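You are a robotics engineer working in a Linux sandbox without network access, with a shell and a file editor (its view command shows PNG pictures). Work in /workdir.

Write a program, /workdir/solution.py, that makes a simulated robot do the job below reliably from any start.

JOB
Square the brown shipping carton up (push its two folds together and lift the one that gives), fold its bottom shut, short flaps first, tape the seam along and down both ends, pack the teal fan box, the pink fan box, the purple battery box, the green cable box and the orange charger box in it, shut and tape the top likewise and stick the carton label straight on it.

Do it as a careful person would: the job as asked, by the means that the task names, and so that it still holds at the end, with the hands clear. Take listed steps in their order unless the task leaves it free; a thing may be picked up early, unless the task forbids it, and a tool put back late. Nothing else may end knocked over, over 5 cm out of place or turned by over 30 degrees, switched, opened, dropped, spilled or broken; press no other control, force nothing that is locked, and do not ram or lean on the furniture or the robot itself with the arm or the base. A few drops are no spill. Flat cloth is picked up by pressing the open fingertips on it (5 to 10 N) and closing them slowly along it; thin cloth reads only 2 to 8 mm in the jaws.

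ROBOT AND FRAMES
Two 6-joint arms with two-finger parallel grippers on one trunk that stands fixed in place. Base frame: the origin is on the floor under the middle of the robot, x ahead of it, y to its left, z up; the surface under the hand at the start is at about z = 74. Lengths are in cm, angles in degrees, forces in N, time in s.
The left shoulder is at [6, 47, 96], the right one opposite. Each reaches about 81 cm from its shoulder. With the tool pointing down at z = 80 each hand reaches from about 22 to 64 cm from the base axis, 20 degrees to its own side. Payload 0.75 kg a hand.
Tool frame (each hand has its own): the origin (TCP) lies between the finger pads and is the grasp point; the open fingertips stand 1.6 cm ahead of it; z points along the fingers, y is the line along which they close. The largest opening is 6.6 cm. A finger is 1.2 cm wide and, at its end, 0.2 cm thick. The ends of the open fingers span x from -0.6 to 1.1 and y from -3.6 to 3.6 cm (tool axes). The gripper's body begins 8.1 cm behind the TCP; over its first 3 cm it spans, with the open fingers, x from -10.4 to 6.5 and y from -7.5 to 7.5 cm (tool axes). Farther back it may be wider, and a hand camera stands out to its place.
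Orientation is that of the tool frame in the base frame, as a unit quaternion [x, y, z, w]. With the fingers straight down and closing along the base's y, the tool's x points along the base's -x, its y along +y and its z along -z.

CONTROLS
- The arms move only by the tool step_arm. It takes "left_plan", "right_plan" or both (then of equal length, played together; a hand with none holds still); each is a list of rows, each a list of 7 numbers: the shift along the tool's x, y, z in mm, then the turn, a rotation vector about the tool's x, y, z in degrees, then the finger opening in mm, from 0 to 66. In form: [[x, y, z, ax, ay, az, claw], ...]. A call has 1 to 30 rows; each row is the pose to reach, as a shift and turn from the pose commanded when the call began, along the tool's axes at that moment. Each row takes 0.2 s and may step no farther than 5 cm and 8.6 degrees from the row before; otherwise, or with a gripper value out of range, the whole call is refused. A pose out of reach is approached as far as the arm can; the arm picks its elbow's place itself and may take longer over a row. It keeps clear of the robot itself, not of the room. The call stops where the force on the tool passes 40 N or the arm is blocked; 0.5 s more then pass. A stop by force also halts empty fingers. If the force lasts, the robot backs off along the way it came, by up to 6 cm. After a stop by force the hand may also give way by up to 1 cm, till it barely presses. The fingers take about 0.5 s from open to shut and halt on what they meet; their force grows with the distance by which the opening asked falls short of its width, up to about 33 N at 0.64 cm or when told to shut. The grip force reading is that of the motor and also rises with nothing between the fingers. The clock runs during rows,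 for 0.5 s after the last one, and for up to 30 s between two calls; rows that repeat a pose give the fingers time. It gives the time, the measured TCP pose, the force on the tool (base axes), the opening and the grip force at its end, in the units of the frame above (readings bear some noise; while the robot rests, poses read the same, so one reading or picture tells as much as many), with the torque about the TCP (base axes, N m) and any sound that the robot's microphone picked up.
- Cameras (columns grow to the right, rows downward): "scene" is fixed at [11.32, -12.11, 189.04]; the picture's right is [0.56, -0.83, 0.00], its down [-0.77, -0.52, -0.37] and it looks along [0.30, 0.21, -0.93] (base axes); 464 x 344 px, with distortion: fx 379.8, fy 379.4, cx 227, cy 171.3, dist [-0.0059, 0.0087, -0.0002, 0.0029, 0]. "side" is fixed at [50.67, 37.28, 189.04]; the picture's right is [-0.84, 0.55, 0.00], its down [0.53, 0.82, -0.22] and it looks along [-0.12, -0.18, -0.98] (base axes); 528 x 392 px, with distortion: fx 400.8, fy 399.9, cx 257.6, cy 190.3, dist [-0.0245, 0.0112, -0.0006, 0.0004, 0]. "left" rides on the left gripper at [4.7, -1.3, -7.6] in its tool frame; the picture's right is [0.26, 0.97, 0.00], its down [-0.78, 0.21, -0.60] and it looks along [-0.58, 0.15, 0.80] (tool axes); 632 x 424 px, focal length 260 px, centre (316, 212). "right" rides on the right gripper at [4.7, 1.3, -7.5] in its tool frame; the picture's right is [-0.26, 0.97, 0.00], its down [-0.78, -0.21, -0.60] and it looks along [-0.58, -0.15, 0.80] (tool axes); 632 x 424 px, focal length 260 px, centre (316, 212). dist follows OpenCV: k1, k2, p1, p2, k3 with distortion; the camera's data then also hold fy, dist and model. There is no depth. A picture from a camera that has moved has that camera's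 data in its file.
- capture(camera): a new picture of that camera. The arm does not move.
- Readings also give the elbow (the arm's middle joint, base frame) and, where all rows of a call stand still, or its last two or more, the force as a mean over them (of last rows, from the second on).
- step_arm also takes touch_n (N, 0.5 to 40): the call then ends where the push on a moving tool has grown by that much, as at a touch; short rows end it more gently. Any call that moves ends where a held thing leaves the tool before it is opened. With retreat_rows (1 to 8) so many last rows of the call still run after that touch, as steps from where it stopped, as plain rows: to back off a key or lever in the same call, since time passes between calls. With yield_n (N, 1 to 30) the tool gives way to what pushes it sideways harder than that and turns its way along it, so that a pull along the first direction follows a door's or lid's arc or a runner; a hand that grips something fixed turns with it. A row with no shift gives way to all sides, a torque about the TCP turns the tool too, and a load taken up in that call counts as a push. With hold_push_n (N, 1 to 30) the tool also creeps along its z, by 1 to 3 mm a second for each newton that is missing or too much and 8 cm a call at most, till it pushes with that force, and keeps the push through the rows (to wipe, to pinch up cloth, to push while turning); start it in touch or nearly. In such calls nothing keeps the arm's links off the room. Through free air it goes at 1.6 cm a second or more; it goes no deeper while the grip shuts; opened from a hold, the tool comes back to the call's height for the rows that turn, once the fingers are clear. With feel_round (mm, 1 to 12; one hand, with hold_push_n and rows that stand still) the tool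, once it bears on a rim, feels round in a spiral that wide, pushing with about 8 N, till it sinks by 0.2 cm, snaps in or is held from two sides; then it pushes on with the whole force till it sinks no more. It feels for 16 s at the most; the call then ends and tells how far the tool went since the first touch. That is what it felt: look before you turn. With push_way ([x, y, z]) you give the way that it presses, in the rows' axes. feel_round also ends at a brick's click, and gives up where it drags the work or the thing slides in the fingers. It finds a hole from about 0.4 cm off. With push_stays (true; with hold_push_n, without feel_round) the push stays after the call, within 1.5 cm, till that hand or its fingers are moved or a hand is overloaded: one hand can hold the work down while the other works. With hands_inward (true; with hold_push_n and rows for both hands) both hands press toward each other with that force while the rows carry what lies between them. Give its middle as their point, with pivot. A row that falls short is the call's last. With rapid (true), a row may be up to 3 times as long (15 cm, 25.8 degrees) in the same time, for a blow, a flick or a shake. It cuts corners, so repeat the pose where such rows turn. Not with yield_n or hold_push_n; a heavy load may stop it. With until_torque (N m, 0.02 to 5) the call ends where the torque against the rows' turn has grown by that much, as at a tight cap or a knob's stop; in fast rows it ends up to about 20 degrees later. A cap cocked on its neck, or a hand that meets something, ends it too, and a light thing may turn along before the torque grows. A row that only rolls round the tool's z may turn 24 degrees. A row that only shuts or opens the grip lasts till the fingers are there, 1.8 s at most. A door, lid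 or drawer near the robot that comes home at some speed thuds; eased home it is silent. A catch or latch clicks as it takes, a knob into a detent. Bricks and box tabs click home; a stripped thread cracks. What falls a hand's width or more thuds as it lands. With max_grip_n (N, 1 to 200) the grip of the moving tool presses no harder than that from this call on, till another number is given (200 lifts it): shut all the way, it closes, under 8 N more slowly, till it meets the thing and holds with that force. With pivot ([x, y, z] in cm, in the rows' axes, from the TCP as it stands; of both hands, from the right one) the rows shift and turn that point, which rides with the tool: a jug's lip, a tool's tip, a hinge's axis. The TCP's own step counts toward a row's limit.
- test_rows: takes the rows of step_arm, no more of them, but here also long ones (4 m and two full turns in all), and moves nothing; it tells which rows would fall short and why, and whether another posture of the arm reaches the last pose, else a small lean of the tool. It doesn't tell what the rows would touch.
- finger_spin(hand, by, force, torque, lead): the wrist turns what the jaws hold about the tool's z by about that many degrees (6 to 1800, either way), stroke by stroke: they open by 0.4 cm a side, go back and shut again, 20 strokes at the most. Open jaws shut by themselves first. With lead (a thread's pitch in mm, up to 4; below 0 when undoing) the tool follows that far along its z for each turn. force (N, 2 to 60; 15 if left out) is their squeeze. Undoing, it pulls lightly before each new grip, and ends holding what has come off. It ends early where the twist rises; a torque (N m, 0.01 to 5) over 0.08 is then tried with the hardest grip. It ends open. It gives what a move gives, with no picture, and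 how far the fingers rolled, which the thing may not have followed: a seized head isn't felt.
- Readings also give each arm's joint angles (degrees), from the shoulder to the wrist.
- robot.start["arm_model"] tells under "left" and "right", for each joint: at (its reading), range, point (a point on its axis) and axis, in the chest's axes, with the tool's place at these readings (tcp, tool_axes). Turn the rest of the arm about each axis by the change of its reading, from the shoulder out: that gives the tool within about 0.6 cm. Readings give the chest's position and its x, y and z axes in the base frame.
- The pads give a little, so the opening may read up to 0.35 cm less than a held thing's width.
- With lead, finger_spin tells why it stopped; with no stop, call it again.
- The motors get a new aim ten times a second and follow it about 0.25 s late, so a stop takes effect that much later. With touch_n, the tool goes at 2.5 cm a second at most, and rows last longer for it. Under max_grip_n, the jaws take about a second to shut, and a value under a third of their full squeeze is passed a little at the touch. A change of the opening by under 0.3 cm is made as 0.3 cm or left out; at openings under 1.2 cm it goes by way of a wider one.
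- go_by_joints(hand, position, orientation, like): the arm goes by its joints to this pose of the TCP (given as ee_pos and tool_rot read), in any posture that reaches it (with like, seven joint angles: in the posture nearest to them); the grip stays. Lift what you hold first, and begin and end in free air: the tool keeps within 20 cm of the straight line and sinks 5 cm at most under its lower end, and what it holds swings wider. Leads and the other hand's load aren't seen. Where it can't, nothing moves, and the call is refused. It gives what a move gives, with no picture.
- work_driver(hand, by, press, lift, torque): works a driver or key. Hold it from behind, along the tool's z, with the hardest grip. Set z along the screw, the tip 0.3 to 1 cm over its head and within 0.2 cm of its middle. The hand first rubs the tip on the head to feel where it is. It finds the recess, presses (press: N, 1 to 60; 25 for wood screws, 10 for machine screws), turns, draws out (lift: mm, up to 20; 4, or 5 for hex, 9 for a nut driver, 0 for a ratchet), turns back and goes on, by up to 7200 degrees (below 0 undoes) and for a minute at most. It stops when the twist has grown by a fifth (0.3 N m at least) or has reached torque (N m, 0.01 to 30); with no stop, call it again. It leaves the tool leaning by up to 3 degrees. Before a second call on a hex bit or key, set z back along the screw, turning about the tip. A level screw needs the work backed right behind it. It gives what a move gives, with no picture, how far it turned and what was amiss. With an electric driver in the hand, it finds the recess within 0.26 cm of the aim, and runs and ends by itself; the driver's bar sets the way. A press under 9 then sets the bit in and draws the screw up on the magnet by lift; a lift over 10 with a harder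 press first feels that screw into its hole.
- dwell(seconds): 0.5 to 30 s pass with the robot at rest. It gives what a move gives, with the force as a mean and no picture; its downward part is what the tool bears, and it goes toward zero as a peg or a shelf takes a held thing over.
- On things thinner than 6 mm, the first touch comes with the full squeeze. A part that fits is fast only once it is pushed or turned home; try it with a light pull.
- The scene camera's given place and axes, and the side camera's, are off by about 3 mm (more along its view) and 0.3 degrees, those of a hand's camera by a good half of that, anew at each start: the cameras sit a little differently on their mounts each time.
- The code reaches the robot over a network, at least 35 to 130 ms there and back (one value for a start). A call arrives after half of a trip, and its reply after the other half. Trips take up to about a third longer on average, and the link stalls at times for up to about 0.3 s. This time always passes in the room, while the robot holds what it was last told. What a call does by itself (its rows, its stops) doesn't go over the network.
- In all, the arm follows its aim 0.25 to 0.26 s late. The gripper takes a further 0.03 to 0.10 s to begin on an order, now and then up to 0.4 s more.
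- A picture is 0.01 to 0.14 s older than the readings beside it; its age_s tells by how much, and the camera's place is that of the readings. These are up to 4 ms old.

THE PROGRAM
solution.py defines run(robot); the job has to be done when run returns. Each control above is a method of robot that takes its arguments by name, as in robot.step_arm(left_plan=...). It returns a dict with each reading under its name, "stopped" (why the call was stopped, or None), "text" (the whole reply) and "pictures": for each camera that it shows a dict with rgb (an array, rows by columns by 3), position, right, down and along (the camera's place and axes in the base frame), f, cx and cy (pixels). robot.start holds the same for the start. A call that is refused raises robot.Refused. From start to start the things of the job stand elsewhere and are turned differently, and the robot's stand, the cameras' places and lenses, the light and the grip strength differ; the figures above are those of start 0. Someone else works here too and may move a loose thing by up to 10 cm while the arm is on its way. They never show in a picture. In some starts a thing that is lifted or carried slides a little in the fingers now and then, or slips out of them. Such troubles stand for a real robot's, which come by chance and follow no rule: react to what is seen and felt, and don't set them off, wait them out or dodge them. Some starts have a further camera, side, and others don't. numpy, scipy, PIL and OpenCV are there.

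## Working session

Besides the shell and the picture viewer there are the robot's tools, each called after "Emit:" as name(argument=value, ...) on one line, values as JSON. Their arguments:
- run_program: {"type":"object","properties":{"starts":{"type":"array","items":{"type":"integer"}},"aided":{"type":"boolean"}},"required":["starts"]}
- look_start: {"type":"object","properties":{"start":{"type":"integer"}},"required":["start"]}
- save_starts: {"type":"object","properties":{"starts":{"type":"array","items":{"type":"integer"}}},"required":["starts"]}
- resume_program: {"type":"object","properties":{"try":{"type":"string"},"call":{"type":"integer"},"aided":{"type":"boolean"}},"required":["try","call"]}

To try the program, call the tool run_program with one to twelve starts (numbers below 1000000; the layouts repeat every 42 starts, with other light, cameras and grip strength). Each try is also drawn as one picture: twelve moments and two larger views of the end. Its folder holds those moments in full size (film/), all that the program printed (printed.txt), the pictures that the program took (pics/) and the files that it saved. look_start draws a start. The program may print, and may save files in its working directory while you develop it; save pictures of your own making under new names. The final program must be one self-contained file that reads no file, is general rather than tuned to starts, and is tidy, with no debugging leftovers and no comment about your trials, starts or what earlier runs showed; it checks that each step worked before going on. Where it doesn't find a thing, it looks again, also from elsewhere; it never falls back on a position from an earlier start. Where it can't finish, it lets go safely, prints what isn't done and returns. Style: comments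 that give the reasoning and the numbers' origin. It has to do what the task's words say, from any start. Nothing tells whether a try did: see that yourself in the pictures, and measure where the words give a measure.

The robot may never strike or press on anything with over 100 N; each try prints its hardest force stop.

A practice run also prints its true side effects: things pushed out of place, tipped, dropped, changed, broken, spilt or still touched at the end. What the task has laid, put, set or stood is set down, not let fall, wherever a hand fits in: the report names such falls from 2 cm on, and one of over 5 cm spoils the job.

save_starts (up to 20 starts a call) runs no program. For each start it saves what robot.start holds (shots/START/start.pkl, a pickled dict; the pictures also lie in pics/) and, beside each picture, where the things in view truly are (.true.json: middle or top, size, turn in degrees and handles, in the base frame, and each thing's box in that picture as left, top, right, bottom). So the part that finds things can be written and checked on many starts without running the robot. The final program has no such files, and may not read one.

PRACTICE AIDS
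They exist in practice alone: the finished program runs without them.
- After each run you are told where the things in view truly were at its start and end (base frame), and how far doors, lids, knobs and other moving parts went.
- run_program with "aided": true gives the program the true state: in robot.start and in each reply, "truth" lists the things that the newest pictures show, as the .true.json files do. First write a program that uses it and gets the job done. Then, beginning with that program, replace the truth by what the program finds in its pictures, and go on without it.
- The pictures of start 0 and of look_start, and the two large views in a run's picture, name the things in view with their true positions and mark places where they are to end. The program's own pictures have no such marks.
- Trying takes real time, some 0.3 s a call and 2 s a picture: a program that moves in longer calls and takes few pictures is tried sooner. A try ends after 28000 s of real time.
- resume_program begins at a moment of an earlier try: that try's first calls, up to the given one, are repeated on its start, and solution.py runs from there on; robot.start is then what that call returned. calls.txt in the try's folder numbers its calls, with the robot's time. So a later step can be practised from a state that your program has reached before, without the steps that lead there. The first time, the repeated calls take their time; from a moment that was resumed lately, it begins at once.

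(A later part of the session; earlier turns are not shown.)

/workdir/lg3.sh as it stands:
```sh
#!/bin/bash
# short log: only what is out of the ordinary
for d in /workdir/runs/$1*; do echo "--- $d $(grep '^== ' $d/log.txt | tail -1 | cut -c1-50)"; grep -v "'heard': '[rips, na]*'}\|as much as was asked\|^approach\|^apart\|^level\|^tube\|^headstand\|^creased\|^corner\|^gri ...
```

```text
truly, at the start (base frame, cm): teal fan box middle [47.0, 40.0, 77.3], turned 23.0 degrees; brown shipping carton inside top [22.9, 17.2, 83.3], turned -81.0 degrees; pink fan box middle [47.2, 53.6, 77.3], turned -178.0 degrees; purple battery box middle [26.1, 36.9, 75.2], turned 5.0 degrees; green cable box middle [30.6, 43.8, 75.2], turned -12.0 degrees; orange charger box middle [31.7, 52.7, 75.7], turned 23.0 degrees; carton label middle [40.7, -39.2, 81.5], turned -80.0 degrees; brown shipping carton back wall middle [30.0, 0.1, 75.2], turned to 178.0 degrees (shut 90.0, open 0.0); brown shipping carton right wall middle [30.5, -3.4, 74.5], turned to 2.0 degrees (shut 90.0, open 0.0); brown shipping carton back bottom flap middle [20.5, -1.3, 75.2], turned to 0.0 degrees (shut 90.0, open 0.0); brown shipping carton back top flap middle [39.5, 1.5, 75.2], turned to 0.0 degrees (shut 90.0, open 0.0); brown shipping carton right bottom flap middle [21.4, -4.8, 74.5], turned to -0.0 degrees (shut 90.0, open 0.0); brown shipping carton front bottom flap middle [17.8, 16.4, 74.2], turned to 0.0 degrees (shut 90.0, open 0.0); brown shipping carton left wall middle [26.8, 21.4, 74.9], turned to 2.0 degrees (shut 90.0, open 0.0); brown shipping carton front top flap middle [36.8, 19.3, 74.2], turned to 0.0 degrees (shut 90.0, open 0.0); brown shipping carton left bottom flap middle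 [17.6, 20.0, 74.9], turned to 0.0 degrees (shut 90.0, open 0.0)
truly, at the end (base frame, cm): brown shipping carton middle [51.3, 1.1, 79.2], turned -95.0 degrees; carton label middle [46.8, 1.9, 84.5], turned -6.0 degrees; brown shipping carton right top flap middle [41.5, -6.0, 83.9], turned to 90.0 degrees (shut 90.0, open 0.0); brown shipping carton left top flap middle [42.9, 10.2, 83.9], turned to 90.0 degrees (shut 90.0, open 0.0); brown shipping carton right wall middle [41.0, -10.5, 79.2], turned to 90.7 degrees (shut 90.0, open 0.0); brown shipping carton back top flap middle [37.6, 2.7, 84.3], turned to 90.1 degrees (shut 90.0, open 0.0); brown shipping carton left wall middle [43.4, 14.8, 79.2], turned to 90.7 degrees (shut 90.0, open 0.0); red tape gun middle [40.9, -21.8, 76.9], turned 2.0 degrees; brown shipping carton front top flap middle [46.8, 1.6, 84.3], turned to 90.2 degrees (shut 90.0, open 0.0); brown shipping carton back wall middle [33.1, 3.1, 79.2], turned to 89.3 degrees (shut 90.0, open 0.0); label feeder middle [43.3, -38.7, 77.7], turned -80.0 degrees
truly, parts that move: brown shipping carton back wall turns from 90 (shut) to 0 (open) degrees: 178 at the start, 45 to 178 on the way, 89.3 at the end; brown shipping carton right wall turns from 90 (shut) to 0 (open) degrees: 2 at the start, 2 to 135 on the way, 90.7 at the end; brown shipping carton back bottom flap turns from 90 (shut) to 0 (open) degrees: 0 at the start, -1.5 to 90.3 on the way, 90 at the end; brown shipping carton back top flap turns from 90 (shut) to 0 (open) degrees: 0 at the start, -18.9 to 90.3 on the way, 90.1 at the end; brown shipping carton right bottom flap turns from 90 (shut) to 0 (open) degrees: -0 at the start, -0.6 to 110.7 on the way, 89.8 at the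 end; brown shipping carton front bottom flap turns from 90 (shut) to 0 (open) degrees: 0 at the start, 0 to 90.3 on the way, 90.1 at the end; brown shipping carton left wall turns from 90 (shut) to 0 (open) degrees: 2 at the start, 2 to 135 on the way, 90.7 at the end; brown shipping carton front top flap turns from 90 (shut) to 0 (open) degrees: 0 at the start, -15.9 to 90.3 on the way, 90.2 at the end

start 7: the program ran to its end; ended at 870 s after 565 calls; force stops 0; side effects: none; picture: runs/156_start7/film.png
truly, at the start (base frame, cm): brown shipping carton middle [41.4, 12.4, 74.2], turned -86.0 degrees; teal fan box middle [52.4, 32.3, 77.3], turned -166.0 degrees; brown shipping carton inside top [37.0, 12.1, 83.3], turned -86.0 degrees; pink fan box middle [55.6, 47.8, 77.3], turned 38.0 degrees; purple battery box middle [26.2, 32.5, 75.2], turned -29.0 degrees; green cable box middle [27.1, 44.6, 75.2], turned 77.0 degrees; orange charger box middle [38.2, 51.6, 75.7], turned -105.0 degrees; carton label middle [51.1, -40.2, 81.5], turned -101.0 degrees; brown shipping carton front bottom flap middle [31.8, 11.7, 74.2], turned to 0.0 degrees (shut 90.0, open 0.0); brown shipping carton back bottom flap middle [33.2, -6.2, 75.2], turned to 0.0 degrees (shut 90.0, open 0.0); brown shipping carton left bottom flap middle [31.9, 15.2, 74.9], turned to 0.0 degrees (shut 90.0, open 0.0); brown shipping carton right bottom flap middle [33.9, -9.7, 74.5], turned to -0.0 degrees (shut 90.0, open 0.0); brown shipping carton back wall middle [42.8, -5.5, 75.2], turned to 178.0 degrees (shut 90.0, open 0.0); brown shipping carton left wall middle [41.1, 15.9, 74.9], turned to 2.0 degrees (shut 90.0, open 0.0); brown shipping carton front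 top flap middle [51.0, 13.2, 74.2], turned to 0.0 degrees (shut 90.0, open 0.0); brown shipping carton left top flap middle [50.4, 16.7, 74.9], turned to 0.0 degrees (shut 90.0, open 0.0)
truly, at the end (base frame, cm): brown shipping carton middle [54.6, 0.8, 79.2], turned -93.0 degrees; carton label middle [49.8, 1.5, 84.5], turned -3.0 degrees; brown shipping carton right top flap middle [45.0, -6.8, 83.9], turned to 90.0 degrees (shut 90.0, open 0.0); brown shipping carton left top flap middle [45.9, 9.4, 83.9], turned to 90.0 degrees (shut 90.0, open 0.0); brown shipping carton right wall middle [44.8, -11.4, 79.2], turned to 90.2 degrees (shut 90.0, open 0.0); brown shipping carton back top flap middle [40.9, 1.6, 84.3], turned to 90.1 degrees (shut 90.0, open 0.0); brown shipping carton left wall middle [46.1, 14.0, 79.2], turned to 90.2 degrees (shut 90.0, open 0.0); brown shipping carton back wall middle [36.3, 1.8, 79.2], turned to 89.8 degrees (shut 90.0, open 0.0); red tape gun middle [46.5, -24.0, 76.9], turned 3.0 degrees; brown shipping carton front top flap middle [50.1, 1.0, 84.3], turned to 90.2 degrees (shut 90.0, open 0.0); brown shipping carton back bottom flap middle [40.9, 1.6, 74.2], turned to 90.0 degrees (shut 90.0, open 0.0)
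truly, parts that move: brown shipping carton front bottom flap turns from 90 (shut) to 0 (open) degrees: 0 at the start, 0 to 90.3 on the way, 90 at the end; brown shipping carton back bottom flap turns from 90 (shut) to 0 (open) degrees: 0 at the start, -1.2 to 90.3 on the way, 90 at the end; brown shipping carton left bottom flap turns from 90 (shut) to 0 (open) degrees: 0 at the start, -0.2 to 110.3 on the way, 89.8 at the end; brown shipping carton right bottom flap turns from 90 (shut) to 0 (open) degrees: -0 at the start, -0.6 to 110.5 on the way, 89.8 at the end; brown shipping carton back wall turns from 90 (shut) to 0 (open) degrees: 178 at the start, 45 to 178 on the way, 89.8 at the end; brown shipping carton left wall turns from 90 (shut) to 0 (open) degrees: 2 at the start, 2 to 135 on the way, 90.2 at the end; brown shipping carton front top flap turns from 90 (shut) to 0 (open) degrees: 0 at the start, -18.8 to 90.3 on the way, 90.2 at the end; brown shipping carton left top flap turns from 90 (shut) to 0 (open) degrees: 0 at the start, -0.4 to 105.8 on the way, 90 at the end

start 8: the program ran to its end; ended at 2092 s after 1534 calls; force stops 0; side effects: none; picture: runs/156_start8/film.png
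truly, at the start (base frame, cm): brown shipping carton middle [39.0, 14.0, 74.2], turned -90.0 degrees; teal fan box middle [48.9, 31.2, 77.3], turned 173.0 degrees; brown shipping carton inside top [34.5, 14.0, 83.3], turned -90.0 degrees; pink fan box middle [55.5, 46.9, 77.3], turned 16.0 degrees; purple battery box middle [39.0, 47.5, 75.2], turned -7.0 degrees; green cable box middle [31.0, 39.2, 75.2], turned -3.0 degrees; orange charger box middle [29.8, 54.0, 75.7], turned -93.0 degrees; carton label middle [49.5, -39.0, 81.5], turned -90.0 degrees; brown shipping carton back bottom flap middle [29.4, -4.0, 75.2], turned to 0.0 degrees (shut 90.0, open 0.0); brown shipping carton front bottom flap middle [29.4, 14.0, 74.2], turned to 0.0 degrees (shut 90.0, open 0.0); brown shipping carton right bottom flap middle [29.8, -7.5, 74.5], turned to -0.0 degrees (shut 90.0, open 0.0); brown shipping carton back wall middle [39.0, -4.0, 75.2], turned to 178.0 degrees (shut 90.0, open 0.0); brown shipping carton left bottom flap middle [29.8, 17.5, 74.9], turned to 0.0 degrees (shut 90.0, open 0.0); brown shipping carton right wall middle [39.0, -7.5, 74.5], turned to 2.0 degrees (shut 90.0, open 0.0); brown shipping carton left wall middle [39.0, 17.5, 74.9], turned to 2.0 degrees (shut 90.0, open 0.0); brown shipping carton back top flap middle [48.6, -4.0, 75.2], turned to 0.0 degrees (shut 90.0, open 0.0)
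truly, at the end (base frame, cm): brown shipping carton middle [52.1, 3.8, 79.2], turned -89.0 degrees; carton label middle [49.5, -39.0, 81.5], turned -90.0 degrees; brown shipping carton left top flap middle [42.6, 12.1, 83.9], turned to 90.0 degrees (shut 90.0, open 0.0); brown shipping carton right top flap middle [43.2, -4.2, 83.9], turned to 90.0 degrees (shut 90.0, open 0.0); brown shipping carton left wall middle [42.7, 16.6, 79.2], turned to 92.0 degrees (shut 90.0, open 0.0); brown shipping carton right wall middle [43.1, -8.7, 79.2], turned to 92.0 degrees (shut 90.0, open 0.0); brown shipping carton back top flap middle [38.3, 4.2, 84.3], turned to 90.3 degrees (shut 90.0, open 0.0); brown shipping carton back wall middle [33.7, 4.1, 79.2], turned to 88.0 degrees (shut 90.0, open 0.0); brown shipping carton front top flap middle [47.5, 3.7, 84.3], turned to 89.9 degrees (shut 90.0, open 0.0); red tape gun middle [54.5, -10.9, 76.7], turned -97.0 degrees; label feeder middle [52.1, -39.0, 77.7], turned -90.0 degrees
truly, parts that move: brown shipping carton back bottom flap turns from 90 (shut) to 0 (open) degrees: 0 at the start, -0.4 to 90.3 on the way, 90 at the end; brown shipping carton front bottom flap turns from 90 (shut) to 0 (open) degrees: 0 at the start, 0 to 90.3 on the way, 90.1 at the end; brown shipping carton right bottom flap turns from 90 (shut) to 0 (open) degrees: -0 at the start, -0.3 to 110.9 on the way, 89.8 at the end; brown shipping carton back wall turns from 90 (shut) to 0 (open) degrees: 178 at the start, 45 to 178 on the way, 88 at the end; brown shipping carton left bottom flap turns from 90 (shut) to 0 (open) degrees: 0 at the start, -0.1 to 109.6 on the way, 89.8 at the end; brown shipping carton right wall turns from 90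 (shut) to 0 (open) degrees: 2 at the start, 2 to 135 on the way, 92 at the end; brown shipping carton left wall turns from 90 (shut) to 0 (open) degrees: 2 at the start, 2 to 135 on the way, 92 at the end; brown shipping carton back top flap turns from 90 (shut) to 0 (open) degrees: 0 at the start, -17.8 to 90.3 on the way, 90.3 at the end

start 9: the program ran to its end; ended at 902 s after 583 calls; force stops 0; side effects: none; picture: runs/156_start9/film.png
truly, at the start (base frame, cm): brown shipping carton middle [41.5, 10.3, 74.2], turned -113.0 degrees; teal fan box middle [49.7, 35.2, 77.3], turned 0.0 degrees; brown shipping carton inside top [37.4, 12.0, 83.3], turned -113.0 degrees; pink fan box middle [44.0, 43.9, 77.3], turned 7.0 degrees; purple battery box middle [27.2, 49.2, 75.2], turned -102.0 degrees; green cable box middle [32.3, 30.3, 75.2], turned -36.0 degrees; orange charger box middle [50.3, 54.1, 75.7], turned -92.0 degrees; carton label middle [50.3, -41.0, 81.5], turned -77.0 degrees; brown shipping carton back wall middle [34.6, -6.3, 75.2], turned to 178.0 degrees (shut 90.0, open 0.0); brown shipping carton back bottom flap middle [25.7, -2.6, 75.2], turned to 0.0 degrees (shut 90.0, open 0.0); brown shipping carton right wall middle [33.2, -9.6, 74.5], turned to 2.0 degrees (shut 90.0, open 0.0); brown shipping carton back top flap middle [43.5, -10.0, 75.2], turned to 0.0 degrees (shut 90.0, open 0.0); brown shipping carton right bottom flap middle [24.7, -6.0, 74.5], turned to -0.0 degrees (shut 90.0, open 0.0); brown shipping carton right top flap middle [41.8, -13.1, 74.5], turned to -0.0 degrees (shut 90.0, open 0.0); brown shipping carton front bottom flap middle [32.6, 14.0, 74.2], turned to 0.0 degrees (shut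 90.0, open 0.0); brown shipping carton left wall middle [42.8, 13.5, 74.9], turned to 2.0 degrees (shut 90.0, open 0.0)
truly, at the end (base frame, cm): brown shipping carton middle [52.2, 1.3, 79.2], turned -98.0 degrees; carton label middle [48.1, 2.3, 84.6], turned -9.0 degrees; brown shipping carton right top flap middle [42.0, -5.3, 83.9], turned to 90.0 degrees (shut 90.0, open 0.0); brown shipping carton right wall middle [41.3, -9.9, 79.2], turned to 90.3 degrees (shut 90.0, open 0.0); brown shipping carton left top flap middle [44.2, 10.7, 83.9], turned to 90.0 degrees (shut 90.0, open 0.0); brown shipping carton back top flap middle [38.6, 3.4, 84.3], turned to 90.1 degrees (shut 90.0, open 0.0); brown shipping carton left wall middle [44.9, 15.3, 79.2], turned to 90.3 degrees (shut 90.0, open 0.0); brown shipping carton front top flap middle [47.7, 2.0, 84.3], turned to 90.2 degrees (shut 90.0, open 0.0); brown shipping carton back wall middle [34.0, 4.0, 79.2], turned to 89.7 degrees (shut 90.0, open 0.0); red tape gun middle [49.0, -27.4, 76.9], turned -4.0 degrees
truly, parts that move: brown shipping carton back wall turns from 90 (shut) to 0 (open) degrees: 178 at the start, 45 to 178 on the way, 89.7 at the end; brown shipping carton back bottom flap turns from 90 (shut) to 0 (open) degrees: 0 at the start, -1.5 to 90.3 on the way, 90 at the end; brown shipping carton right wall turns from 90 (shut) to 0 (open) degrees: 2 at the start, 2 to 135 on the way, 90.3 at the end; brown shipping carton back top flap turns from 90 (shut) to 0 (open) degrees: 0 at the start, -18.8 to 90.3 on the way, 90.1 at the end; brown shipping carton right bottom flap turns from 90 (shut) to 0 (open) degrees: -0 at the start, -0.7 to 110.7 on the way, 89.8 at the end; brown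 shipping carton right top flap turns from 90 (shut) to 0 (open) degrees: -0 at the start, -0 to 105.8 on the way, 90 at the end; brown shipping carton front bottom flap turns from 90 (shut) to 0 (open) degrees: 0 at the start, 0 to 90.3 on the way, 90 at the end; brown shipping carton left wall turns from 90 (shut) to 0 (open) degrees: 2 at the start, 2 to 135 on the way, 90.3 at the end

start 10: the program ran to its end; ended at 205 s after 125 calls; force stops 0; side effects: none; picture: runs/156_start10/film.png
truly, at the start (base frame, cm): brown shipping carton middle [42.1, 15.3, 74.2], turned -102.0 degrees; teal fan box middle [60.5, 32.5, 77.3], turned -179.0 degrees; brown shipping carton inside top [37.7, 16.2, 83.3], turned -102.0 degrees; pink fan box middle [54.7, 42.5, 77.3], turned 11.0 degrees; purple battery box middle [25.0, 44.3, 75.2], turned -85.0 degrees; green cable box middle [33.1, 40.9, 75.2], turned -138.0 degrees; orange charger box middle [46.0, 54.2, 75.7], turned 175.0 degrees; carton label middle [62.3, -29.8, 81.5], turned -93.0 degrees; brown shipping carton back wall middle [38.4, -2.3, 75.2], turned to 178.0 degrees (shut 90.0, open 0.0); brown shipping carton back bottom flap middle [28.9, -0.4, 75.2], turned to 0.0 degrees (shut 90.0, open 0.0); brown shipping carton right wall middle [37.6, -5.8, 74.5], turned to 2.0 degrees (shut 90.0, open 0.0); brown shipping carton right bottom flap middle [28.6, -3.9, 74.5], turned to -0.0 degrees (shut 90.0, open 0.0); brown shipping carton back top flap middle [47.8, -4.3, 75.2], turned to 0.0 degrees (shut 90.0, open 0.0); brown shipping carton right top flap middle [46.7, -7.7, 74.5], turned to -0.0 degrees (shut 90.0, open 0.0); brown shipping carton front bottom flap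 middle [32.6, 17.2, 74.2], turned to 0.0 degrees (shut 90.0, open 0.0); brown shipping carton left wall middle [42.8, 18.7, 74.9], turned to 2.0 degrees (shut 90.0, open 0.0)
truly, at the end (base frame, cm): teal fan box middle [60.5, 32.5, 77.3], turned -179.0 degrees; brown shipping carton inside top [36.9, 10.1, 83.3], turned -98.0 degrees; pink fan box middle [54.7, 42.5, 77.3], turned 11.0 degrees; purple battery box middle [25.0, 44.3, 75.2], turned -85.0 degrees; green cable box middle [33.1, 40.9, 75.2], turned -138.0 degrees; orange charger box middle [46.0, 54.2, 75.7], turned 175.0 degrees; carton label middle [62.3, -29.8, 81.5], turned -93.0 degrees; brown shipping carton back bottom flap middle [29.5, -5.9, 80.8], turned to 0.0 degrees (shut 90.0, open 0.0); brown shipping carton back wall middle [39.1, -7.2, 80.8], turned to 159.7 degrees (shut 90.0, open 0.0); brown shipping carton right bottom flap middle [29.4, -10.1, 77.3], turned to -0.0 degrees (shut 90.0, open 0.0); brown shipping carton right wall middle [38.5, -11.3, 77.3], turned to 20.3 degrees (shut 90.0, open 0.0); brown shipping carton left bottom flap middle [32.7, 14.8, 77.7], turned to 0.0 degrees (shut 90.0, open 0.0); red tape gun middle [40.2, -30.2, 76.9], turned 21.0 degrees; brown shipping carton back top flap middle [48.6, -8.5, 80.8], turned to 0.1 degrees (shut 90.0, open 0.0); brown shipping carton right top flap middle [47.7, -12.5, 77.3], turned to -0.1 degrees (shut 90.0, open 0.0); brown shipping carton left wall middle [41.9, 13.6, 77.7], turned to 20.3 degrees (shut 90.0, open 0.0)
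truly, parts that move: brown shipping carton back wall turns from 90 (shut) to 0 (open) degrees: 178 at the start, 101 to 178 on the way, 159.7 at the end; brown shipping carton back bottom flap turns from 90 (shut) to 0 (open) degrees: 0 at the start, 0 to 0 on the way, 0 at the end; brown shipping carton right wall turns from 90 (shut) to 0 (open) degrees: 2 at the start, 2 to 79 on the way, 20.3 at the end; brown shipping carton right bottom flap turns from 90 (shut) to 0 (open) degrees: -0 at the start, -0 to -0 on the way, -0 at the end; brown shipping carton back top flap turns from 90 (shut) to 0 (open) degrees: 0 at the start, 0 to 0.1 on the way, 0.1 at the end; brown shipping carton right top flap turns from 90 (shut) to 0 (open) degrees: -0 at the start, -0.1 to -0 on the way, -0.1 at the end; brown shipping carton front bottom flap turns from 90 (shut) to 0 (open) degrees: 0 at the start, 0 to 0.4 on the way, 0.4 at the end; brown shipping carton left wall turns from 90 (shut) to 0 (open) degrees: 2 at the start, 2 to 79 on the way, 20.3 at the end

start 11: the program ran to its end; ended at 925 s after 585 calls; force stops 0; side effects: none; picture: runs/156_start11/film.png
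truly, at the start (base frame, cm): brown shipping carton middle [41.9, 15.3, 74.2], turned -101.0 degrees; teal fan box middle [59.6, 37.5, 77.3], turned -23.0 degrees; brown shipping carton inside top [37.5, 16.1, 83.3], turned -101.0 degrees; pink fan box middle [41.0, 41.1, 77.3], turned 59.0 degrees; purple battery box middle [26.9, 34.5, 75.2], turned 20.0 degrees; green cable box middle [27.2, 53.1, 75.2], turned -20.0 degrees; orange charger box middle [28.0, 43.0, 75.7], turned 32.0 degrees; carton label middle [60.7, -38.0, 81.5], turned -88.0 degrees; label feeder middle [63.3, -37.9, 77.7], turned -88.0 degrees; red tape gun middle [44.9, -23.6, 76.9], turned 1.0 degrees; brown shipping carton left bottom flap middle [33.5, 20.5, 74.9], turned to 0.0 degrees (shut 90.0, open 0.0); brown shipping carton left wall middle [42.5, 18.7, 74.9], turned to 2.0 degrees (shut 90.0, open 0.0); brown shipping carton front bottom flap middle [32.4, 17.1, 74.2], turned to 0.0 degrees (shut 90.0, open 0.0); brown shipping carton left top flap middle [51.6, 16.9, 74.9], turned to 0.0 degrees (shut 90.0, open 0.0); wide plug middle [46.8, -79.4, 74.4], turned -90.0 degrees
truly, at the end (base frame, cm): brown shipping carton middle [52.1, 1.5, 79.2], turned -95.0 degrees; carton label middle [47.8, 2.3, 84.5], turned -6.0 degrees; brown shipping carton right top flap middle [42.3, -5.6, 83.9], turned to 90.0 degrees (shut 90.0, open 0.0); brown shipping carton left top flap middle [43.7, 10.5, 83.9], turned to 90.0 degrees (shut 90.0, open 0.0); brown shipping carton right wall middle [41.8, -10.2, 79.2], turned to 90.8 degrees (shut 90.0, open 0.0); brown shipping carton back top flap middle [38.4, 3.0, 84.3], turned to 90.1 degrees (shut 90.0, open 0.0); brown shipping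 carton left wall middle [44.1, 15.1, 79.2], turned to 90.8 degrees (shut 90.0, open 0.0); red tape gun middle [45.0, -23.3, 76.9], turned 1.0 degrees; brown shipping carton back wall middle [33.8, 3.4, 79.2], turned to 89.2 degrees (shut 90.0, open 0.0); brown shipping carton front top flap middle [47.6, 1.9, 84.3], turned to 90.2 degrees (shut 90.0, open 0.0)
truly, parts that move: brown shipping carton left bottom flap turns from 90 (shut) to 0 (open) degrees: 0 at the start, -0.2 to 109.9 on the way, 89.8 at the end; brown shipping carton left wall turns from 90 (shut) to 0 (open) degrees: 2 at the start, 2 to 135 on the way, 90.8 at the end; brown shipping carton front bottom flap turns from 90 (shut) to 0 (open) degrees: 0 at the start, 0 to 90.3 on the way, 90 at the end; brown shipping carton left top flap turns from 90 (shut) to 0 (open) degrees: 0 at the start, 0 to 105.9 on the way, 90 at the end; brown shipping carton right wall turns from 90 (shut) to 0 (open) degrees: 2 at the start, 2 to 135 on the way, 90.8 at the end; brown shipping carton right bottom flap turns from 90 (shut) to 0 (open) degrees: -0 at the start, -0 to 110.6 on the way, 89.8 at the end; brown shipping carton back wall turns from 90 (shut) to 0 (open) degrees: 178 at the start, 45 to 178 on the way, 89.2 at the end; brown shipping carton back bottom flap turns from 90 (shut) to 0 (open) degrees: 0 at the start, 0 to 90.3 on the way, 90 at the end

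start 12: the program ran to its end; ended at 876 s after 536 calls; force stops 0; side effects: none; picture: runs/156_start12/film.png
truly, at the start (base frame, cm): brown shipping carton middle [39.0, 14.0, 74.2], turned -90.0 degrees; teal fan box middle [51.2, 33.5, 77.3], turned -24.0 degrees; brown shipping carton inside top [34.5, 14.0, 83.3], turned -90.0 degrees; pink fan box middle [46.1, 50.7, 77.3], turned 161.0 degrees; purple battery box middle [58.9, 23.2, 75.2], turned -177.0 degrees; green cable box middle [31.0, 39.2, 75.2], turned -3.0 degrees; orange charger box middle [28.5, 50.1, 75.7], turned -27.0 degrees; carton label middle [49.5, -39.0, 81.5], turned -90.0 degrees; brown shipping carton back bottom flap middle [29.4, -4.0, 75.2], turned to 0.0 degrees (shut 90.0, open 0.0); brown shipping carton right bottom flap middle [29.8, -7.5, 74.5], turned to -0.0 degrees (shut 90.0, open 0.0); brown shipping carton back wall middle [39.0, -4.0, 75.2], turned to 178.0 degrees (shut 90.0, open 0.0); brown shipping carton right wall middle [39.0, -7.5, 74.5], turned to 2.0 degrees (shut 90.0, open 0.0); brown shipping carton front bottom flap middle [29.4, 14.0, 74.2], turned to 0.0 degrees (shut 90.0, open 0.0); brown shipping carton left bottom flap middle [29.8, 17.5, 74.9], turned to 0.0 degrees (shut 90.0, open 0.0); brown shipping carton left wall middle [39.0, 17.5, 74.9], turned to 2.0 degrees (shut 90.0, open 0.0); brown shipping carton back top flap middle [48.6, -4.0, 75.2], turned to 0.0 degrees (shut 90.0, open 0.0)
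truly, at the end (base frame, cm): brown shipping carton middle [58.8, 5.0, 79.2], turned -96.0 degrees; carton label middle [54.3, 6.1, 84.6], turned -6.0 degrees; red tape gun middle [41.1, -25.8, 76.9], turned 11.0 degrees; brown shipping carton left top flap middle [50.4, 14.3, 83.9], turned to 89.9 degrees (shut 90.0, open 0.0); brown shipping carton back top flap middle [45.2, 7.0, 84.3], turned to 90.0 degrees (shut 90.0, open 0.0); brown shipping carton right top flap middle [49.1, -1.9, 83.9], turned to 89.9 degrees (shut 90.0, open 0.0); brown shipping carton back wall middle [40.6, 7.5, 79.2], turned to 88.0 degrees (shut 90.0, open 0.0); brown shipping carton right wall middle [48.4, -6.4, 79.2], turned to 92.0 degrees (shut 90.0, open 0.0); brown shipping carton left wall middle [51.0, 18.8, 79.2], turned to 92.0 degrees (shut 90.0, open 0.0); brown shipping carton front top flap middle [54.3, 5.4, 84.3], turned to 90.1 degrees (shut 90.0, open 0.0); label feeder middle [52.1, -39.0, 77.7], turned -90.0 degrees
truly, parts that move: brown shipping carton back bottom flap turns from 90 (shut) to 0 (open) degrees: 0 at the start, -0.1 to 90.3 on the way, 90 at the end; brown shipping carton right bottom flap turns from 90 (shut) to 0 (open) degrees: -0 at the start, -1.6 to 110.5 on the way, 89.8 at the end; brown shipping carton back wall turns from 90 (shut) to 0 (open) degrees: 178 at the start, 45 to 178 on the way, 88 at the end; brown shipping carton right wall turns from 90 (shut) to 0 (open) degrees: 2 at the start, 2 to 135 on the way, 92 at the end; brown shipping carton front bottom flap turns from 90 (shut) to 0 (open) degrees: 0 at the start, 0 to 90.3 on the way, 90 at the end; brown shipping carton left bottom flap turns from 90 (shut) to 0 (open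) degrees: 0 at the start, -1 to 109.4 on the way, 89.8 at the end; brown shipping carton left wall turns from 90 (shut) to 0 (open) degrees: 2 at the start, 2 to 135 on the way, 92 at the end; brown shipping carton back top flap turns from 90 (shut) to 0 (open) degrees: 0 at the start, -17.4 to 90.3 on the way, 90 at the end

start 14: the program ran to its end; ended at 900 s after 566 calls; force stops 0; side effects: none; picture: runs/156_start14/film.png
truly, at the start (base frame, cm): brown shipping carton middle [35.3, 16.2, 74.2], turned -83.0 degrees; teal fan box middle [49.3, 39.8, 77.3], turned 12.0 degrees; brown shipping carton inside top [30.9, 15.6, 83.3], turned -83.0 degrees; pink fan box middle [53.5, 55.6, 77.3], turned 62.0 degrees; purple battery box middle [29.0, 42.8, 75.2], turned 102.0 degrees; green cable box middle [40.5, 54.9, 75.2], turned 36.0 degrees; orange charger box middle [30.3, 53.4, 75.7], turned 106.0 degrees; carton label middle [38.8, -35.6, 81.5], turned -89.0 degrees; brown shipping carton back bottom flap middle [28.1, -2.9, 75.2], turned to 0.0 degrees (shut 90.0, open 0.0); brown shipping carton right bottom flap middle [28.9, -6.3, 74.5], turned to -0.0 degrees (shut 90.0, open 0.0); brown shipping carton back wall middle [37.6, -1.6, 75.2], turned to 178.0 degrees (shut 90.0, open 0.0); brown shipping carton front bottom flap middle [25.8, 15.0, 74.2], turned to 0.0 degrees (shut 90.0, open 0.0); brown shipping carton back top flap middle [47.2, -0.4, 75.2], turned to 0.0 degrees (shut 90.0, open 0.0); brown shipping carton left bottom flap middle [25.7, 18.5, 74.9], turned to 0.0 degrees (shut 90.0, open 0.0); brown shipping carton left wall middle [34.9, 19.7, 74.9], turned to 2.0 degrees (shut 90.0, open 0.0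); brown shipping carton front top flap middle [44.9, 17.4, 74.2], turned to 0.0 degrees (shut 90.0, open 0.0)
truly, at the end (base frame, cm): brown shipping carton middle [58.0, 4.2, 79.2], turned -90.0 degrees; carton label middle [53.1, 4.9, 84.5], turned -1.0 degrees; brown shipping carton left top flap middle [48.6, 12.6, 83.9], turned to 90.0 degrees (shut 90.0, open 0.0); brown shipping carton right top flap middle [49.0, -3.6, 83.9], turned to 90.0 degrees (shut 90.0, open 0.0); brown shipping carton back top flap middle [44.2, 4.8, 84.3], turned to 90.1 degrees (shut 90.0, open 0.0); brown shipping carton left wall middle [48.7, 17.2, 79.2], turned to 92.0 degrees (shut 90.0, open 0.0); label feeder middle [41.4, -35.6, 77.7], turned -89.0 degrees; red tape gun middle [45.7, -19.7, 76.9], turned -5.0 degrees; brown shipping carton right wall middle [48.8, -8.2, 79.2], turned to 92.0 degrees (shut 90.0, open 0.0); brown shipping carton back wall middle [39.6, 4.8, 79.2], turned to 88.0 degrees (shut 90.0, open 0.0); brown shipping carton front top flap middle [53.4, 4.2, 84.3], turned to 90.2 degrees (shut 90.0, open 0.0); brown shipping carton back bottom flap middle [44.2, 4.8, 74.2], turned to 90.0 degrees (shut 90.0, open 0.0)
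truly, parts that move: brown shipping carton back bottom flap turns from 90 (shut) to 0 (open) degrees: 0 at the start, -1.5 to 90.3 on the way, 90 at the end; brown shipping carton right bottom flap turns from 90 (shut) to 0 (open) degrees: -0 at the start, -0.9 to 110.6 on the way, 89.7 at the end; brown shipping carton back wall turns from 90 (shut) to 0 (open) degrees: 178 at the start, 45 to 178 on the way, 88 at the end; brown shipping carton front bottom flap turns from 90 (shut) to 0 (open) degrees: 0 at the start, 0 to 90.3 on the way, 90 at the end; brown shipping carton back top flap turns from 90 (shut) to 0 (open) degrees: 0 at the start, -18.3 to 90.3 on the way, 90.1 at the end; brown shipping carton left bottom flap turns from 90 (shut) to 0 (open) degrees: 0 at the start, -0.6 to 109.9 on the way, 89.8 at the end; brown shipping carton left wall turns from 90 (shut) to 0 (open) degrees: 2 at the start, 2 to 135 on the way, 92 at the end; brown shipping carton front top flap turns from 90 (shut) to 0 (open) degrees: 0 at the start, -19.2 to 90.3 on the way, 90.2 at the end

start 15: the program ran to its end; ended at 871 s after 574 calls; force stops 0; side effects: none; picture: runs/156_start15/film.png
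truly, at the start (base frame, cm): brown shipping carton middle [37.1, 12.2, 74.2], turned -90.0 degrees; teal fan box middle [45.9, 32.3, 77.3], turned 5.0 degrees; brown shipping carton inside top [32.6, 12.2, 83.3], turned -90.0 degrees; pink fan box middle [47.7, 44.6, 77.3], turned 152.0 degrees; purple battery box middle [28.6, 30.2, 75.2], turned 150.0 degrees; green cable box middle [26.6, 41.4, 75.2], turned 146.0 degrees; orange charger box middle [29.9, 52.9, 75.7], turned -117.0 degrees; carton label middle [37.9, -41.3, 81.5], turned -121.0 degrees; label feeder middle [40.1, -42.6, 77.7], turned -121.0 degrees; red tape gun middle [47.6, -25.7, 76.9], turned -3.0 degrees; brown shipping carton left wall middle [37.1, 15.7, 74.9], turned to 2.0 degrees (shut 90.0, open 0.0); brown shipping carton left top flap middle [46.3, 15.6, 74.9], turned to 0.0 degrees (shut 90.0, open 0.0); brown shipping carton left bottom flap middle [27.8, 15.7, 74.9], turned to 0.0 degrees (shut 90.0, open 0.0); wide plug middle [46.8, -79.4, 74.4], turned -90.0 degrees
truly, at the end (base frame, cm): brown shipping carton middle [50.7, 2.9, 79.2], turned -95.0 degrees; carton label middle [49.8, 3.5, 84.4], turned 58.0 degrees; brown shipping carton right top flap middle [40.8, -4.5, 83.9], turned to 90.0 degrees (shut 90.0, open 0.0); brown shipping carton left top flap middle [42.2, 11.7, 83.9], turned to 90.0 degrees (shut 90.0, open 0.0); brown shipping carton right wall middle [40.5, -9.1, 79.2], turned to 89.4 degrees (shut 90.0, open 0.0); brown shipping carton left wall middle [42.5, 16.2, 79.2], turned to 89.4 degrees (shut 90.0, open 0.0); brown shipping carton back top flap middle [36.9, 3.9, 84.3], turned to 90.3 degrees (shut 90.0, open 0.0); brown shipping carton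 back wall middle [32.3, 4.2, 79.2], turned to 90.6 degrees (shut 90.0, open 0.0); brown shipping carton front top flap middle [46.1, 3.3, 84.3], turned to 90.3 degrees (shut 90.0, open 0.0); red tape gun middle [47.9, -25.6, 76.9], turned -3.0 degrees; label feeder middle [40.2, -42.6, 77.7], turned -122.0 degrees
truly, parts that move: brown shipping carton left wall turns from 90 (shut) to 0 (open) degrees: 2 at the start, 2 to 135 on the way, 89.4 at the end; brown shipping carton left top flap turns from 90 (shut) to 0 (open) degrees: 0 at the start, 0 to 105.9 on the way, 90 at the end; brown shipping carton left bottom flap turns from 90 (shut) to 0 (open) degrees: 0 at the start, 0 to 110.2 on the way, 89.8 at the end; brown shipping carton front bottom flap turns from 90 (shut) to 0 (open) degrees: 0 at the start, 0 to 90.3 on the way, 90 at the end; brown shipping carton right bottom flap turns from 90 (shut) to 0 (open) degrees: -0 at the start, -0 to 110.6 on the way, 89.8 at the end; brown shipping carton right wall turns from 90 (shut) to 0 (open) degrees: 2 at the start, 2 to 135 on the way, 89.4 at the end; brown shipping carton back bottom flap turns from 90 (shut) to 0 (open) degrees: 0 at the start, -0.9 to 90.3 on the way, 90 at the end; brown shipping carton back top flap turns from 90 (shut) to 0 (open) degrees: 0 at the start, -17.7 to 90.3 on the way, 90.3 at the end
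```

```bash
cd /workdir; sed -i 's/\\|^label\\|/\\|^label\\|^inside\\|/' lg3.sh; W=150 ./lg3.sh 156 | awk '/^---/{n=0} n++<13 || /^taped/'
```

```text
--- /workdir/runs/156_start1 == 0 finding the things: call 26 t=34 cpu=5 carton
FAILED in 1 call 91 Trouble('the left hand does not reach [46.  8. 96.]') bw100 carton[57.8 -40.9 81.5]-90/0 lw80 rw80 ['square:1191', 'overbend:1153'
While squaring the carton, the left hand does not reach [46.  8. 96.].
FAILED in 1 call 112 Trouble('the left hand does not reach [47.  8. 96.]') bw100 carton[57.8 -40.9 81.5]-90/0 lw80 rw80 ['square:1191', 'overbend:1153
While squaring the carton, the left hand does not reach [47.  8. 96.].
FAILED in 1 call 133 Trouble('the left hand does not reach [47.  8. 96.]') bw100 carton[57.8 -40.9 81.5]-90/0 lw80 rw80 ['square:1191', 'overbend:1153
While squaring the carton, the left hand does not reach [47.  8. 96.].
GAVE UP
taped:  aims: 0 
--- /workdir/runs/156_start10 == 0 finding the things: call 26 t=34 cpu=5 carton
FAILED in 1 call 80 Trouble('the left hand does not reach [41.  0. 93.]') bw160 carton[62.3 -29.8 81.5]-93/0 ftf1 lw20 rw20 ['square:1191', 'overbend:
While squaring the carton, the left hand does not reach [41.  0. 93.].
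FAILED in 1 call 99 Trouble('the left hand does not reach [41.  0. 93.]') bw160 carton[62.3 -29.8 81.5]-93/0 ftf1 lw20 rw20 ['square:1191', 'overbend:
While squaring the carton, the left hand does not reach [41.  0. 93.].
FAILED in 1 call 118 Trouble('the left hand does not reach [41.  0. 93.]') bw160 carton[62.3 -29.8 81.5]-93/0 ftf1 lw20 rw20 ['square:1191', 'overbend
While squaring the carton, the left hand does not reach [41.  0. 93.].
GAVE UP
taped:  aims: 0 
--- /workdir/runs/156_start11 == 17 sticking the label on: call 585 t=924 cpu=1 
   ! 113 {'row 9 (right hand)': 'SLIP'} [('35.9 13.1 95.8', '-0 -0 5'), ('40.7 -26.3 89.3', '0 1 0')]
While taping, the arm was stopped: row 9 (right hand): SLIP.
taped: 0 0 19 7 19 0 19 5 19  aims: 7 stuck (([4.9, 0.2, 0. ]), (-0.01822818453842956))
--- /workdir/runs/156_start12 == 17 sticking the label on: call 536 t=875 cpu=1 
taped: 0 19 7 19 0 19 5 19  aims: 5 stuck (([4.6, 0.5, 0. ]), (1.0623766296236994))
--- /workdir/runs/156_start14 == 17 sticking the label on: call 566 t=900 cpu=1 
retry the fingers missed the purple box
taped: 0 19 7 19 0 19 4 19  aims: 4 stuck (([4.5, 0.5, 0. ]), (-0.15661040708796747))
--- /workdir/runs/156_start15 == 16 taping the top to the other end: call 515 t=
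   ! 532 {'row 28 (right hand)': 'SLIP'} [('44.7 11.6 103.5', '1 0 0'), ('44.5 -0.9 98.4', '1 -0 -0')]
FAILED in 17 call 536 Trouble('the arm was stopped: row 28 (right hand): SLIP C[50.7 2.9 79.2]-95/90 btf90 carton[49.8 3.5 84.4]58/3 ftf90 gun[47.9 -2
While sticking the label on, the arm was stopped: row 28 (right hand): SLIP.
FAILED in 17 call 552 Trouble('no label lies straight on the carton') C[50.7 2.9 79.2]-95/90 btf90 carton[49.8 3.5 84.4]58/3 ftf90 gun[47.9 -25.6 76.9
While sticking the label on, no label lies straight on the carton.
FAILED in 17 call 567 Trouble('no label lies straight on the carton') C[50.7 2.9 79.2]-95/90 btf90 carton[49.8 3.5 84.4]58/3 ftf90 gun[47.9 -25.6 76.9
While sticking the label on, no label lies straight on the carton.
GAVE UP
taped: 0 19 5 19 0 19 5 19  aims: 8 stuck (([8.4, 0.5, 0. ]), (62.43457623184764))
--- /workdir/runs/156_start2 == 17 sticking the label on: call 545 t=857 cpu=1 
taped: 0 19 5 19 0 19 5 19  aims: 7 stuck (([ 4.6, -0.3,  0. ]), (0.34469073966069175)
--- /workdir/runs/156_start5 == 17 sticking the label on: call 573 t=888 cpu=1 
retry the fingers missed the pink box
   ! 296 {'heard': 'thud', 'row 5 (left hand)': 'SLIP'} [('38.4 27.9 103.5', '1 -0 1'), ('28.8 -20.4 109.3', '1 0 0')]
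taped: 0 19 7 19 0 19 5 19  aims: 5 stuck (([ 4.9, -0.1,  0. ]), (0.22340127087009876)
--- /workdir/runs/156_start6 == 17 sticking the label on: call 561 t=873 cpu=1 
taped: 0 19 7 19 0 19 7 19  aims: 6 stuck (([4.9, 0.2, 0. ]), (-1.6077176587386504))
--- /workdir/runs/156_start7 == 17 sticking the label on: call 565 t=869 cpu=1 
taped: 0 19 7 19 0 19 5 19  aims: 7 stuck (([4.5, 0.3, 0. ]), (0.8502710985857505))
--- /workdir/runs/156_start8 == 15 turning the carton round: call 700 t=958 cpu
   ! 422 {'row 1 (right hand)': 'SLIP'} [('39.6 13.2 86.8', '-1 -0 2'), ('38.9 -22.9 108.8', '-1 -1 -2')]
While putting the tape gun back, the arm was stopped: row 1 (right hand): SLIP.
back None
tumbled [ 53.8  -5.6  77.4 -98.   -0.  180. ] (-0.5, 0, 0, 65)
   ! 444 {'row 7 (right hand)': 'SLIP'} [('39.5 13.3 86.8', '0 -1 3'), ('53.5 -6.0 88.7', '4 4 2')]
While putting the tape gun back, the arm was stopped: row 7 (right hand): SLIP.
back None
While putting the tape gun back, the tape gun is nowhere to be seen.
back None
While putting the tape gun back, the tape gun is nowhere to be seen.
back None
While putting the tape gun back, the tape gun is nowhere to be seen.
taped: 0 19 7 19 0 19 7 7 7  aims: 6 
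--- /workdir/runs/156_start9 == 17 sticking the label on: call 583 t=901 cpu=1 
   ! 193 {'row 6 (right hand)': 'SLIP'} [('35.5 16.9 95.1', '-1 0 4'), ('42.5 -28.3 85.3', '-1 -1 0')]
While taping, the arm was stopped: row 6 (right hand): SLIP.
taped: 0 19 7 7 19 0 19 7 19  aims: 8 stuck (([5.2, 0.3, 0. ]), (-0.6469237514347697))
```

```bash
cd /workdir; sed -n 1,175p src/5_carton.py
```

```text
# ---------------------------------------------------------------------------------------------
# Squaring, turning and tumbling the carton
# ---------------------------------------------------------------------------------------------

FLAT_HALF = 21.4  # from the flat carton's middle to a fold


def finger(side):
    """The end of one open finger, in the tool's axes."""
    return vec(0, side * OPEN / 2, 1.6)


class Handler(Bench):

    def make_room(self, margin):
        """Slides the flat carton under two fingertips to where the hands fit in beside its folds."""
        hands = np.array([(x, side * (FLAT_HALF + out), z) for x in (-1.8, 0, 1.8) for side, out, z in (
            (1, 1.4, 0), (1, 3.4, 3), (1, 5.6, 6.4), (1, 8.5, 6.4), (1, 11.3, 6), (-1, 1.4, 0), (-1, 3.6, 5.6))])
        rim = np.array([(x, y, 0.5) for x in np.linspace(-14.2, 14.2, 13) for y in np.linspace(-FLAT_HALF, FLAT_HALF, 19)
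                        if abs(x) > 14 or abs(y) > 21 or abs(y) > 11 and abs(x) < 1])

        def cost(place):
            effort = 0.3 * place.distance(now) + 0.02 * abs(place.yaw - now.yaw) + (4 + 3 * attempt) * (place != now)
            reach = max(place.x - 45, 0) + max(place.y - 13, 0) + 2 * max(self.near + 11 - place.x, 0)
            # The flaps that rise must pass the edge of the robot's base plate.
            under = 18.3 - min(place(-14.2, y)[0] for y in (-FLAT_HALF, 14))
            return effort + reach + 0.5 * max(abs(place.yaw) - 7, 0) + 50 * max(under, 0)

        def tip(arm, place, height, push=0 * Z):
            return arm.reaching(Way(place(0, 13 * arm.side, height), DOWN, 0, push))

        for attempt in range(3):
            now = self.carton
            places = [Place(now.x + dx, now.y + dy, now.yaw * share) for dx in range(-12, 9)
                      for dy in np.arange(-9, 9.1, 0.5) for share in (0, 0.25, 0.5, 0.75, 1)]
            # The hands may also take the folds a little off their middle.
            choices = {aside: self.roomiest(places, np.r_[hands + aside * X, rim], margin, cost)
                       for aside in (0, -1.5, -3, 2)}
            self.aside = min(choices, key=lambda aside: choices[aside][0] + abs(aside))
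            goal = choices[self.aside][1]
            print('roomiest', np.round(list(vars(goal).values()), 1), self.aside, round(choices[self.aside][0], 1))
            if goal.distance(now) < 1 and abs(goal.yaw - now.yaw) < 3:
                return
            self.move({arm: tip(arm, now, 12) for arm in self.both}, swing=True)
            self.move({arm: tip(arm, now, 3) for arm in self.both})
            # The table's friction, about half the push, is added along the way.
            drag = {arm: 2.5 * unit(tip(arm, goal, 0).point - tip(arm, now, 0).point) - 5 * Z for arm in self.both}
            self.move({arm: [tip(arm, now, 1, -5 * Z), tip(arm, goal, 1, drag[arm]), tip(arm, goal, 1),
                             tip(arm, goal, 4), tip(arm, goal, 12)] for arm in self.both}, step=1)
            self.carton = goal
            self.find_carton(FLAT_CARTON, *self.both, spread=(6, 6, 15))

    def on_edge(self, floor, angle, push=(0, 0), off=(0, 0)):
        """The open right hand astride the tube's upper edge: one pad beside it, one fingertip on top.

        `floor` is the wall that lies on the table; `push` and `off` are inward and upward.
        """
        tilt = np.interp(angle, (10, 30), (18, 24))
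        depth = OPEN * sin(tilt)
        return Way(floor(*upper_edge(-1, angle) + (self.aside, off[0] + depth * sin(tilt), off[1] - depth)),
                   floor.axes @ rot(X, tilt) @ DOWN, OPEN, floor.axes @ vec(0, *push), finger(-1))

    def at_fold(self, floor, angle, push, off=0.0, height=0.0):
        """The left fingers as a stop at the fold that stays down, leaning clear of the rising wall."""
        return Way(floor(self.aside, LONG - 0.1 + off, self.level[self.left] + height + np.interp(angle, (10, 40), (0, 0.5))),
                   floor.axes @ rot(X, -max(19, angle - 50)) @ DOWN, 0, floor.axes @ vec(0, -push, -push / 8))

    def prise(self, force, ledge):
        """Pushes the folds together and lifts the right one; tells whether the carton gave.

        Flat, it is close to a dead centre: it opens only if the long walls take the push, so the
        left fingers lean until their tip meets the lower layer and the right ones bear on the upper.
        """
        # A leaning fingertip digs in if it slides on the table, so the carton is pushed the last bit up to it.
        gap = 0.7
        floor = self.carton.moved(0, FLAT_HALF - LONG + BOARD + gap)

        def station(arm, angle, push, off=0.0, height=0.0, down=0.0):
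            if arm is self.left:
                way = replace(self.at_fold(floor, angle, push, off, height), at=TIP - 0.5 * X,
                              axes=floor.axes @ rot(X, -max(9, 0.25 * angle)) @ DOWN @ rot(Z, 90))
            else:
                way = Way(floor(*upper_edge(-1, angle) + (self.aside, 0.3 - off, self.level[arm] + height - 1.3)),
                          floor.axes @ rot(X, 3 + 0.5 * angle) @ DOWN, 0, floor.axes @ Y * push)
            return replace(way, push=way.push - down * Z)

        def go(*stations, **how):
            self.move({arm: [station(arm, *numbers) for numbers in stations] for arm in self.both}, **how)

        def apart(distance):
            print('apart', np.linalg.norm(self.left.here().point - self.right.here().point))
            return abs(np.linalg.norm(self.left.here().point - self.right.here().point) - distance) < 1.3

        self.level, beside = dict.fromkeys(self.both, 0.0), {self.left: 0, self.right: gap + 1}
        # The hands come down over the carton; on their way out they nudge aside what stands too close to it.
        go((2, 0, -3, 12), swing=True)
        go((2, 0, -3, 2.4))
        go((2, 0, 2.8, 2.2), step=1.5, touching=True)
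        self.move({arm: station(arm, 2, 0, off, 2) for arm, off in beside.items()})
        for arm, off in beside.items():
            self.level[arm] = self.arms.touch(arm, station(arm, 2, 0, off, -2), 6, step=0.25) - 2
        # A stop shifts the arms' aim; that is made good in free air before the tips are pressed down.
        for height, down in ((0.7, 0), (0, 4)):
            self.move({arm: station(arm, 2, 0, off, height, down) for arm, off in beside.items()}, step=0.4)
        print('level', np.round(list(self.level.values()), 2))
        if max(self.level.values()) < ledge:  # else a hand has come down on something
            self.move({self.right: station(self.right, 2, 6, 0, 0, 4)}, step=0.4, hold=1)
            go((2, 10, 0, 0, 4), hold=1)
        if max(self.level.values()) < ledge and apart(2 * FLAT_HALF):
            go((2, force, 0, 0, 2), (8, force), step=0.5, hold=2)
            if apart(2 * FLAT_HALF):
                go((12, 18), (17, 14), (25, 10), (45, 6), step=0.8)
                # Opened to 45 degrees, the folds are 2.8 cm closer than those of a carton lifted flat.
                if apart(2 * FLAT_HALF - 2.8):
                    go((52, 5), step=1.5, hold=4)  # it keeps 11 degrees of that
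                    go((45, 2), (30, 0), (15, 0, 1.3), step=1.5, touching=True)
                    self.move({self.right: self.right.way.shifted(7 * Z)})
                    self.carton = floor
                    return True
                go((25, 6), (2, 6), step=1.5)
        self.move({arm: [station(arm, 2, 0, off + 0.3, height) for height in (0.5, 12)] for arm, off in beside.items()},
                  step=1.5)
        return False

    def open_up(self, sagged):
        """Raises the tube against the left fingers, sliding it along to give them room, and holds it."""
        floor = self.carton
        for height, swing in ((9, True), (2, False), (0.1, False)):
            self.move({self.left: self.at_fold(floor, sagged, 0, 0.8, height),
                       self.right: self.on_edge(floor, sagged, off=(-1, height))}, step=2, swing=swing, touching=height < 1)
        slide = np.clip(floor.y - 3, 0, 16.5)
        stations = [(floor.moved(0, np.interp(angle, (max(sagged, 25), 80), (0, -slide))), angle, 5)
                    for angle in np.linspace(sagged, 80, 6)]
        self.move({self.left: [self.at_fold(*station) for station in stations],
                   self.right: [self.on_edge(at, angle, (push, 0), (0, 0.3)) for at, angle, push in stations]},
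                  step=1, turn=4)
        self.carton = stations[-1][0]
        self.move({self.right: self.on_edge(self.carton, 80, (3, -8))})
        aside = self.at_fold(self.carton, 80, 0, 3, 3)
        self.move({self.left: [self.at_fold(self.carton, 80, 0, 1.5, 1.5), aside, aside.shifted(19 * Z)]})

    def overbend(self, start):
        """The left fingertips lean the tube over to the folds' limit of 135 degrees and let the card set.

        Held there for some seconds, it springs back by just the 45 degrees to square.
        """
        def on_top(angle, push=0.0, height=0.0):
            return Way(self.carton(*upper_edge(1, angle) + (0, -5, height)), self.carton.axes @ DOWN, 0, -push * Z)

        self.move({self.left: on_top(start, 0, 4)}, swing=True)
        self.move({self.left: on_top(start, 7)}, step=1)
        if self.right.way.push.any():
            self.move({self.right: [self.on_edge(self.carton, start, off=off) for off in ((-1, 1), (-5, 7))]})
        self.move({self.left: [on_top(a, np.interp(a, (100, 125), (7, 2))) for a in np.linspace(start, 137, 8)]}, step=1)
        self.arms.wait(6)
        self.move({self.left: [*(on_top(a, 2) for a in np.linspace(135, 93, 6)), on_top(93, 0, 1), on_top(93, 0, 6)]}, step=1)

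    def find_tube(self):
        self.withdraw(*self.both)
        views = self.views(*self.both)
        numbers = self.carton.x, self.carton.y, self.carton.yaw, 80
        for spread in ((8, 8, 15, 70), (2, 2, 5, 10)):
            numbers = fit(views, CARD, tube, numbers, spread)
        self.carton, self.angle = Place(*numbers[:3]), numbers[3]
        print('tube', np.round(numbers, 1))
        if abs(self.angle - 90) > 84:  # flat, whose place is its middle
            self.carton, self.angle = self.carton.moved(0, (BOARD - WIDE) * cos(self.angle)), None

    def open_flat(self):
        for margin, force, ledge in ((0.5, 22, 0.35), (1, 26, 0.45), (1.5, 28, 0.6)):
            self.find_carton(FLAT_CARTON, *self.both)
            self.make_room(margin)
            if self.prise(force, ledge):
```

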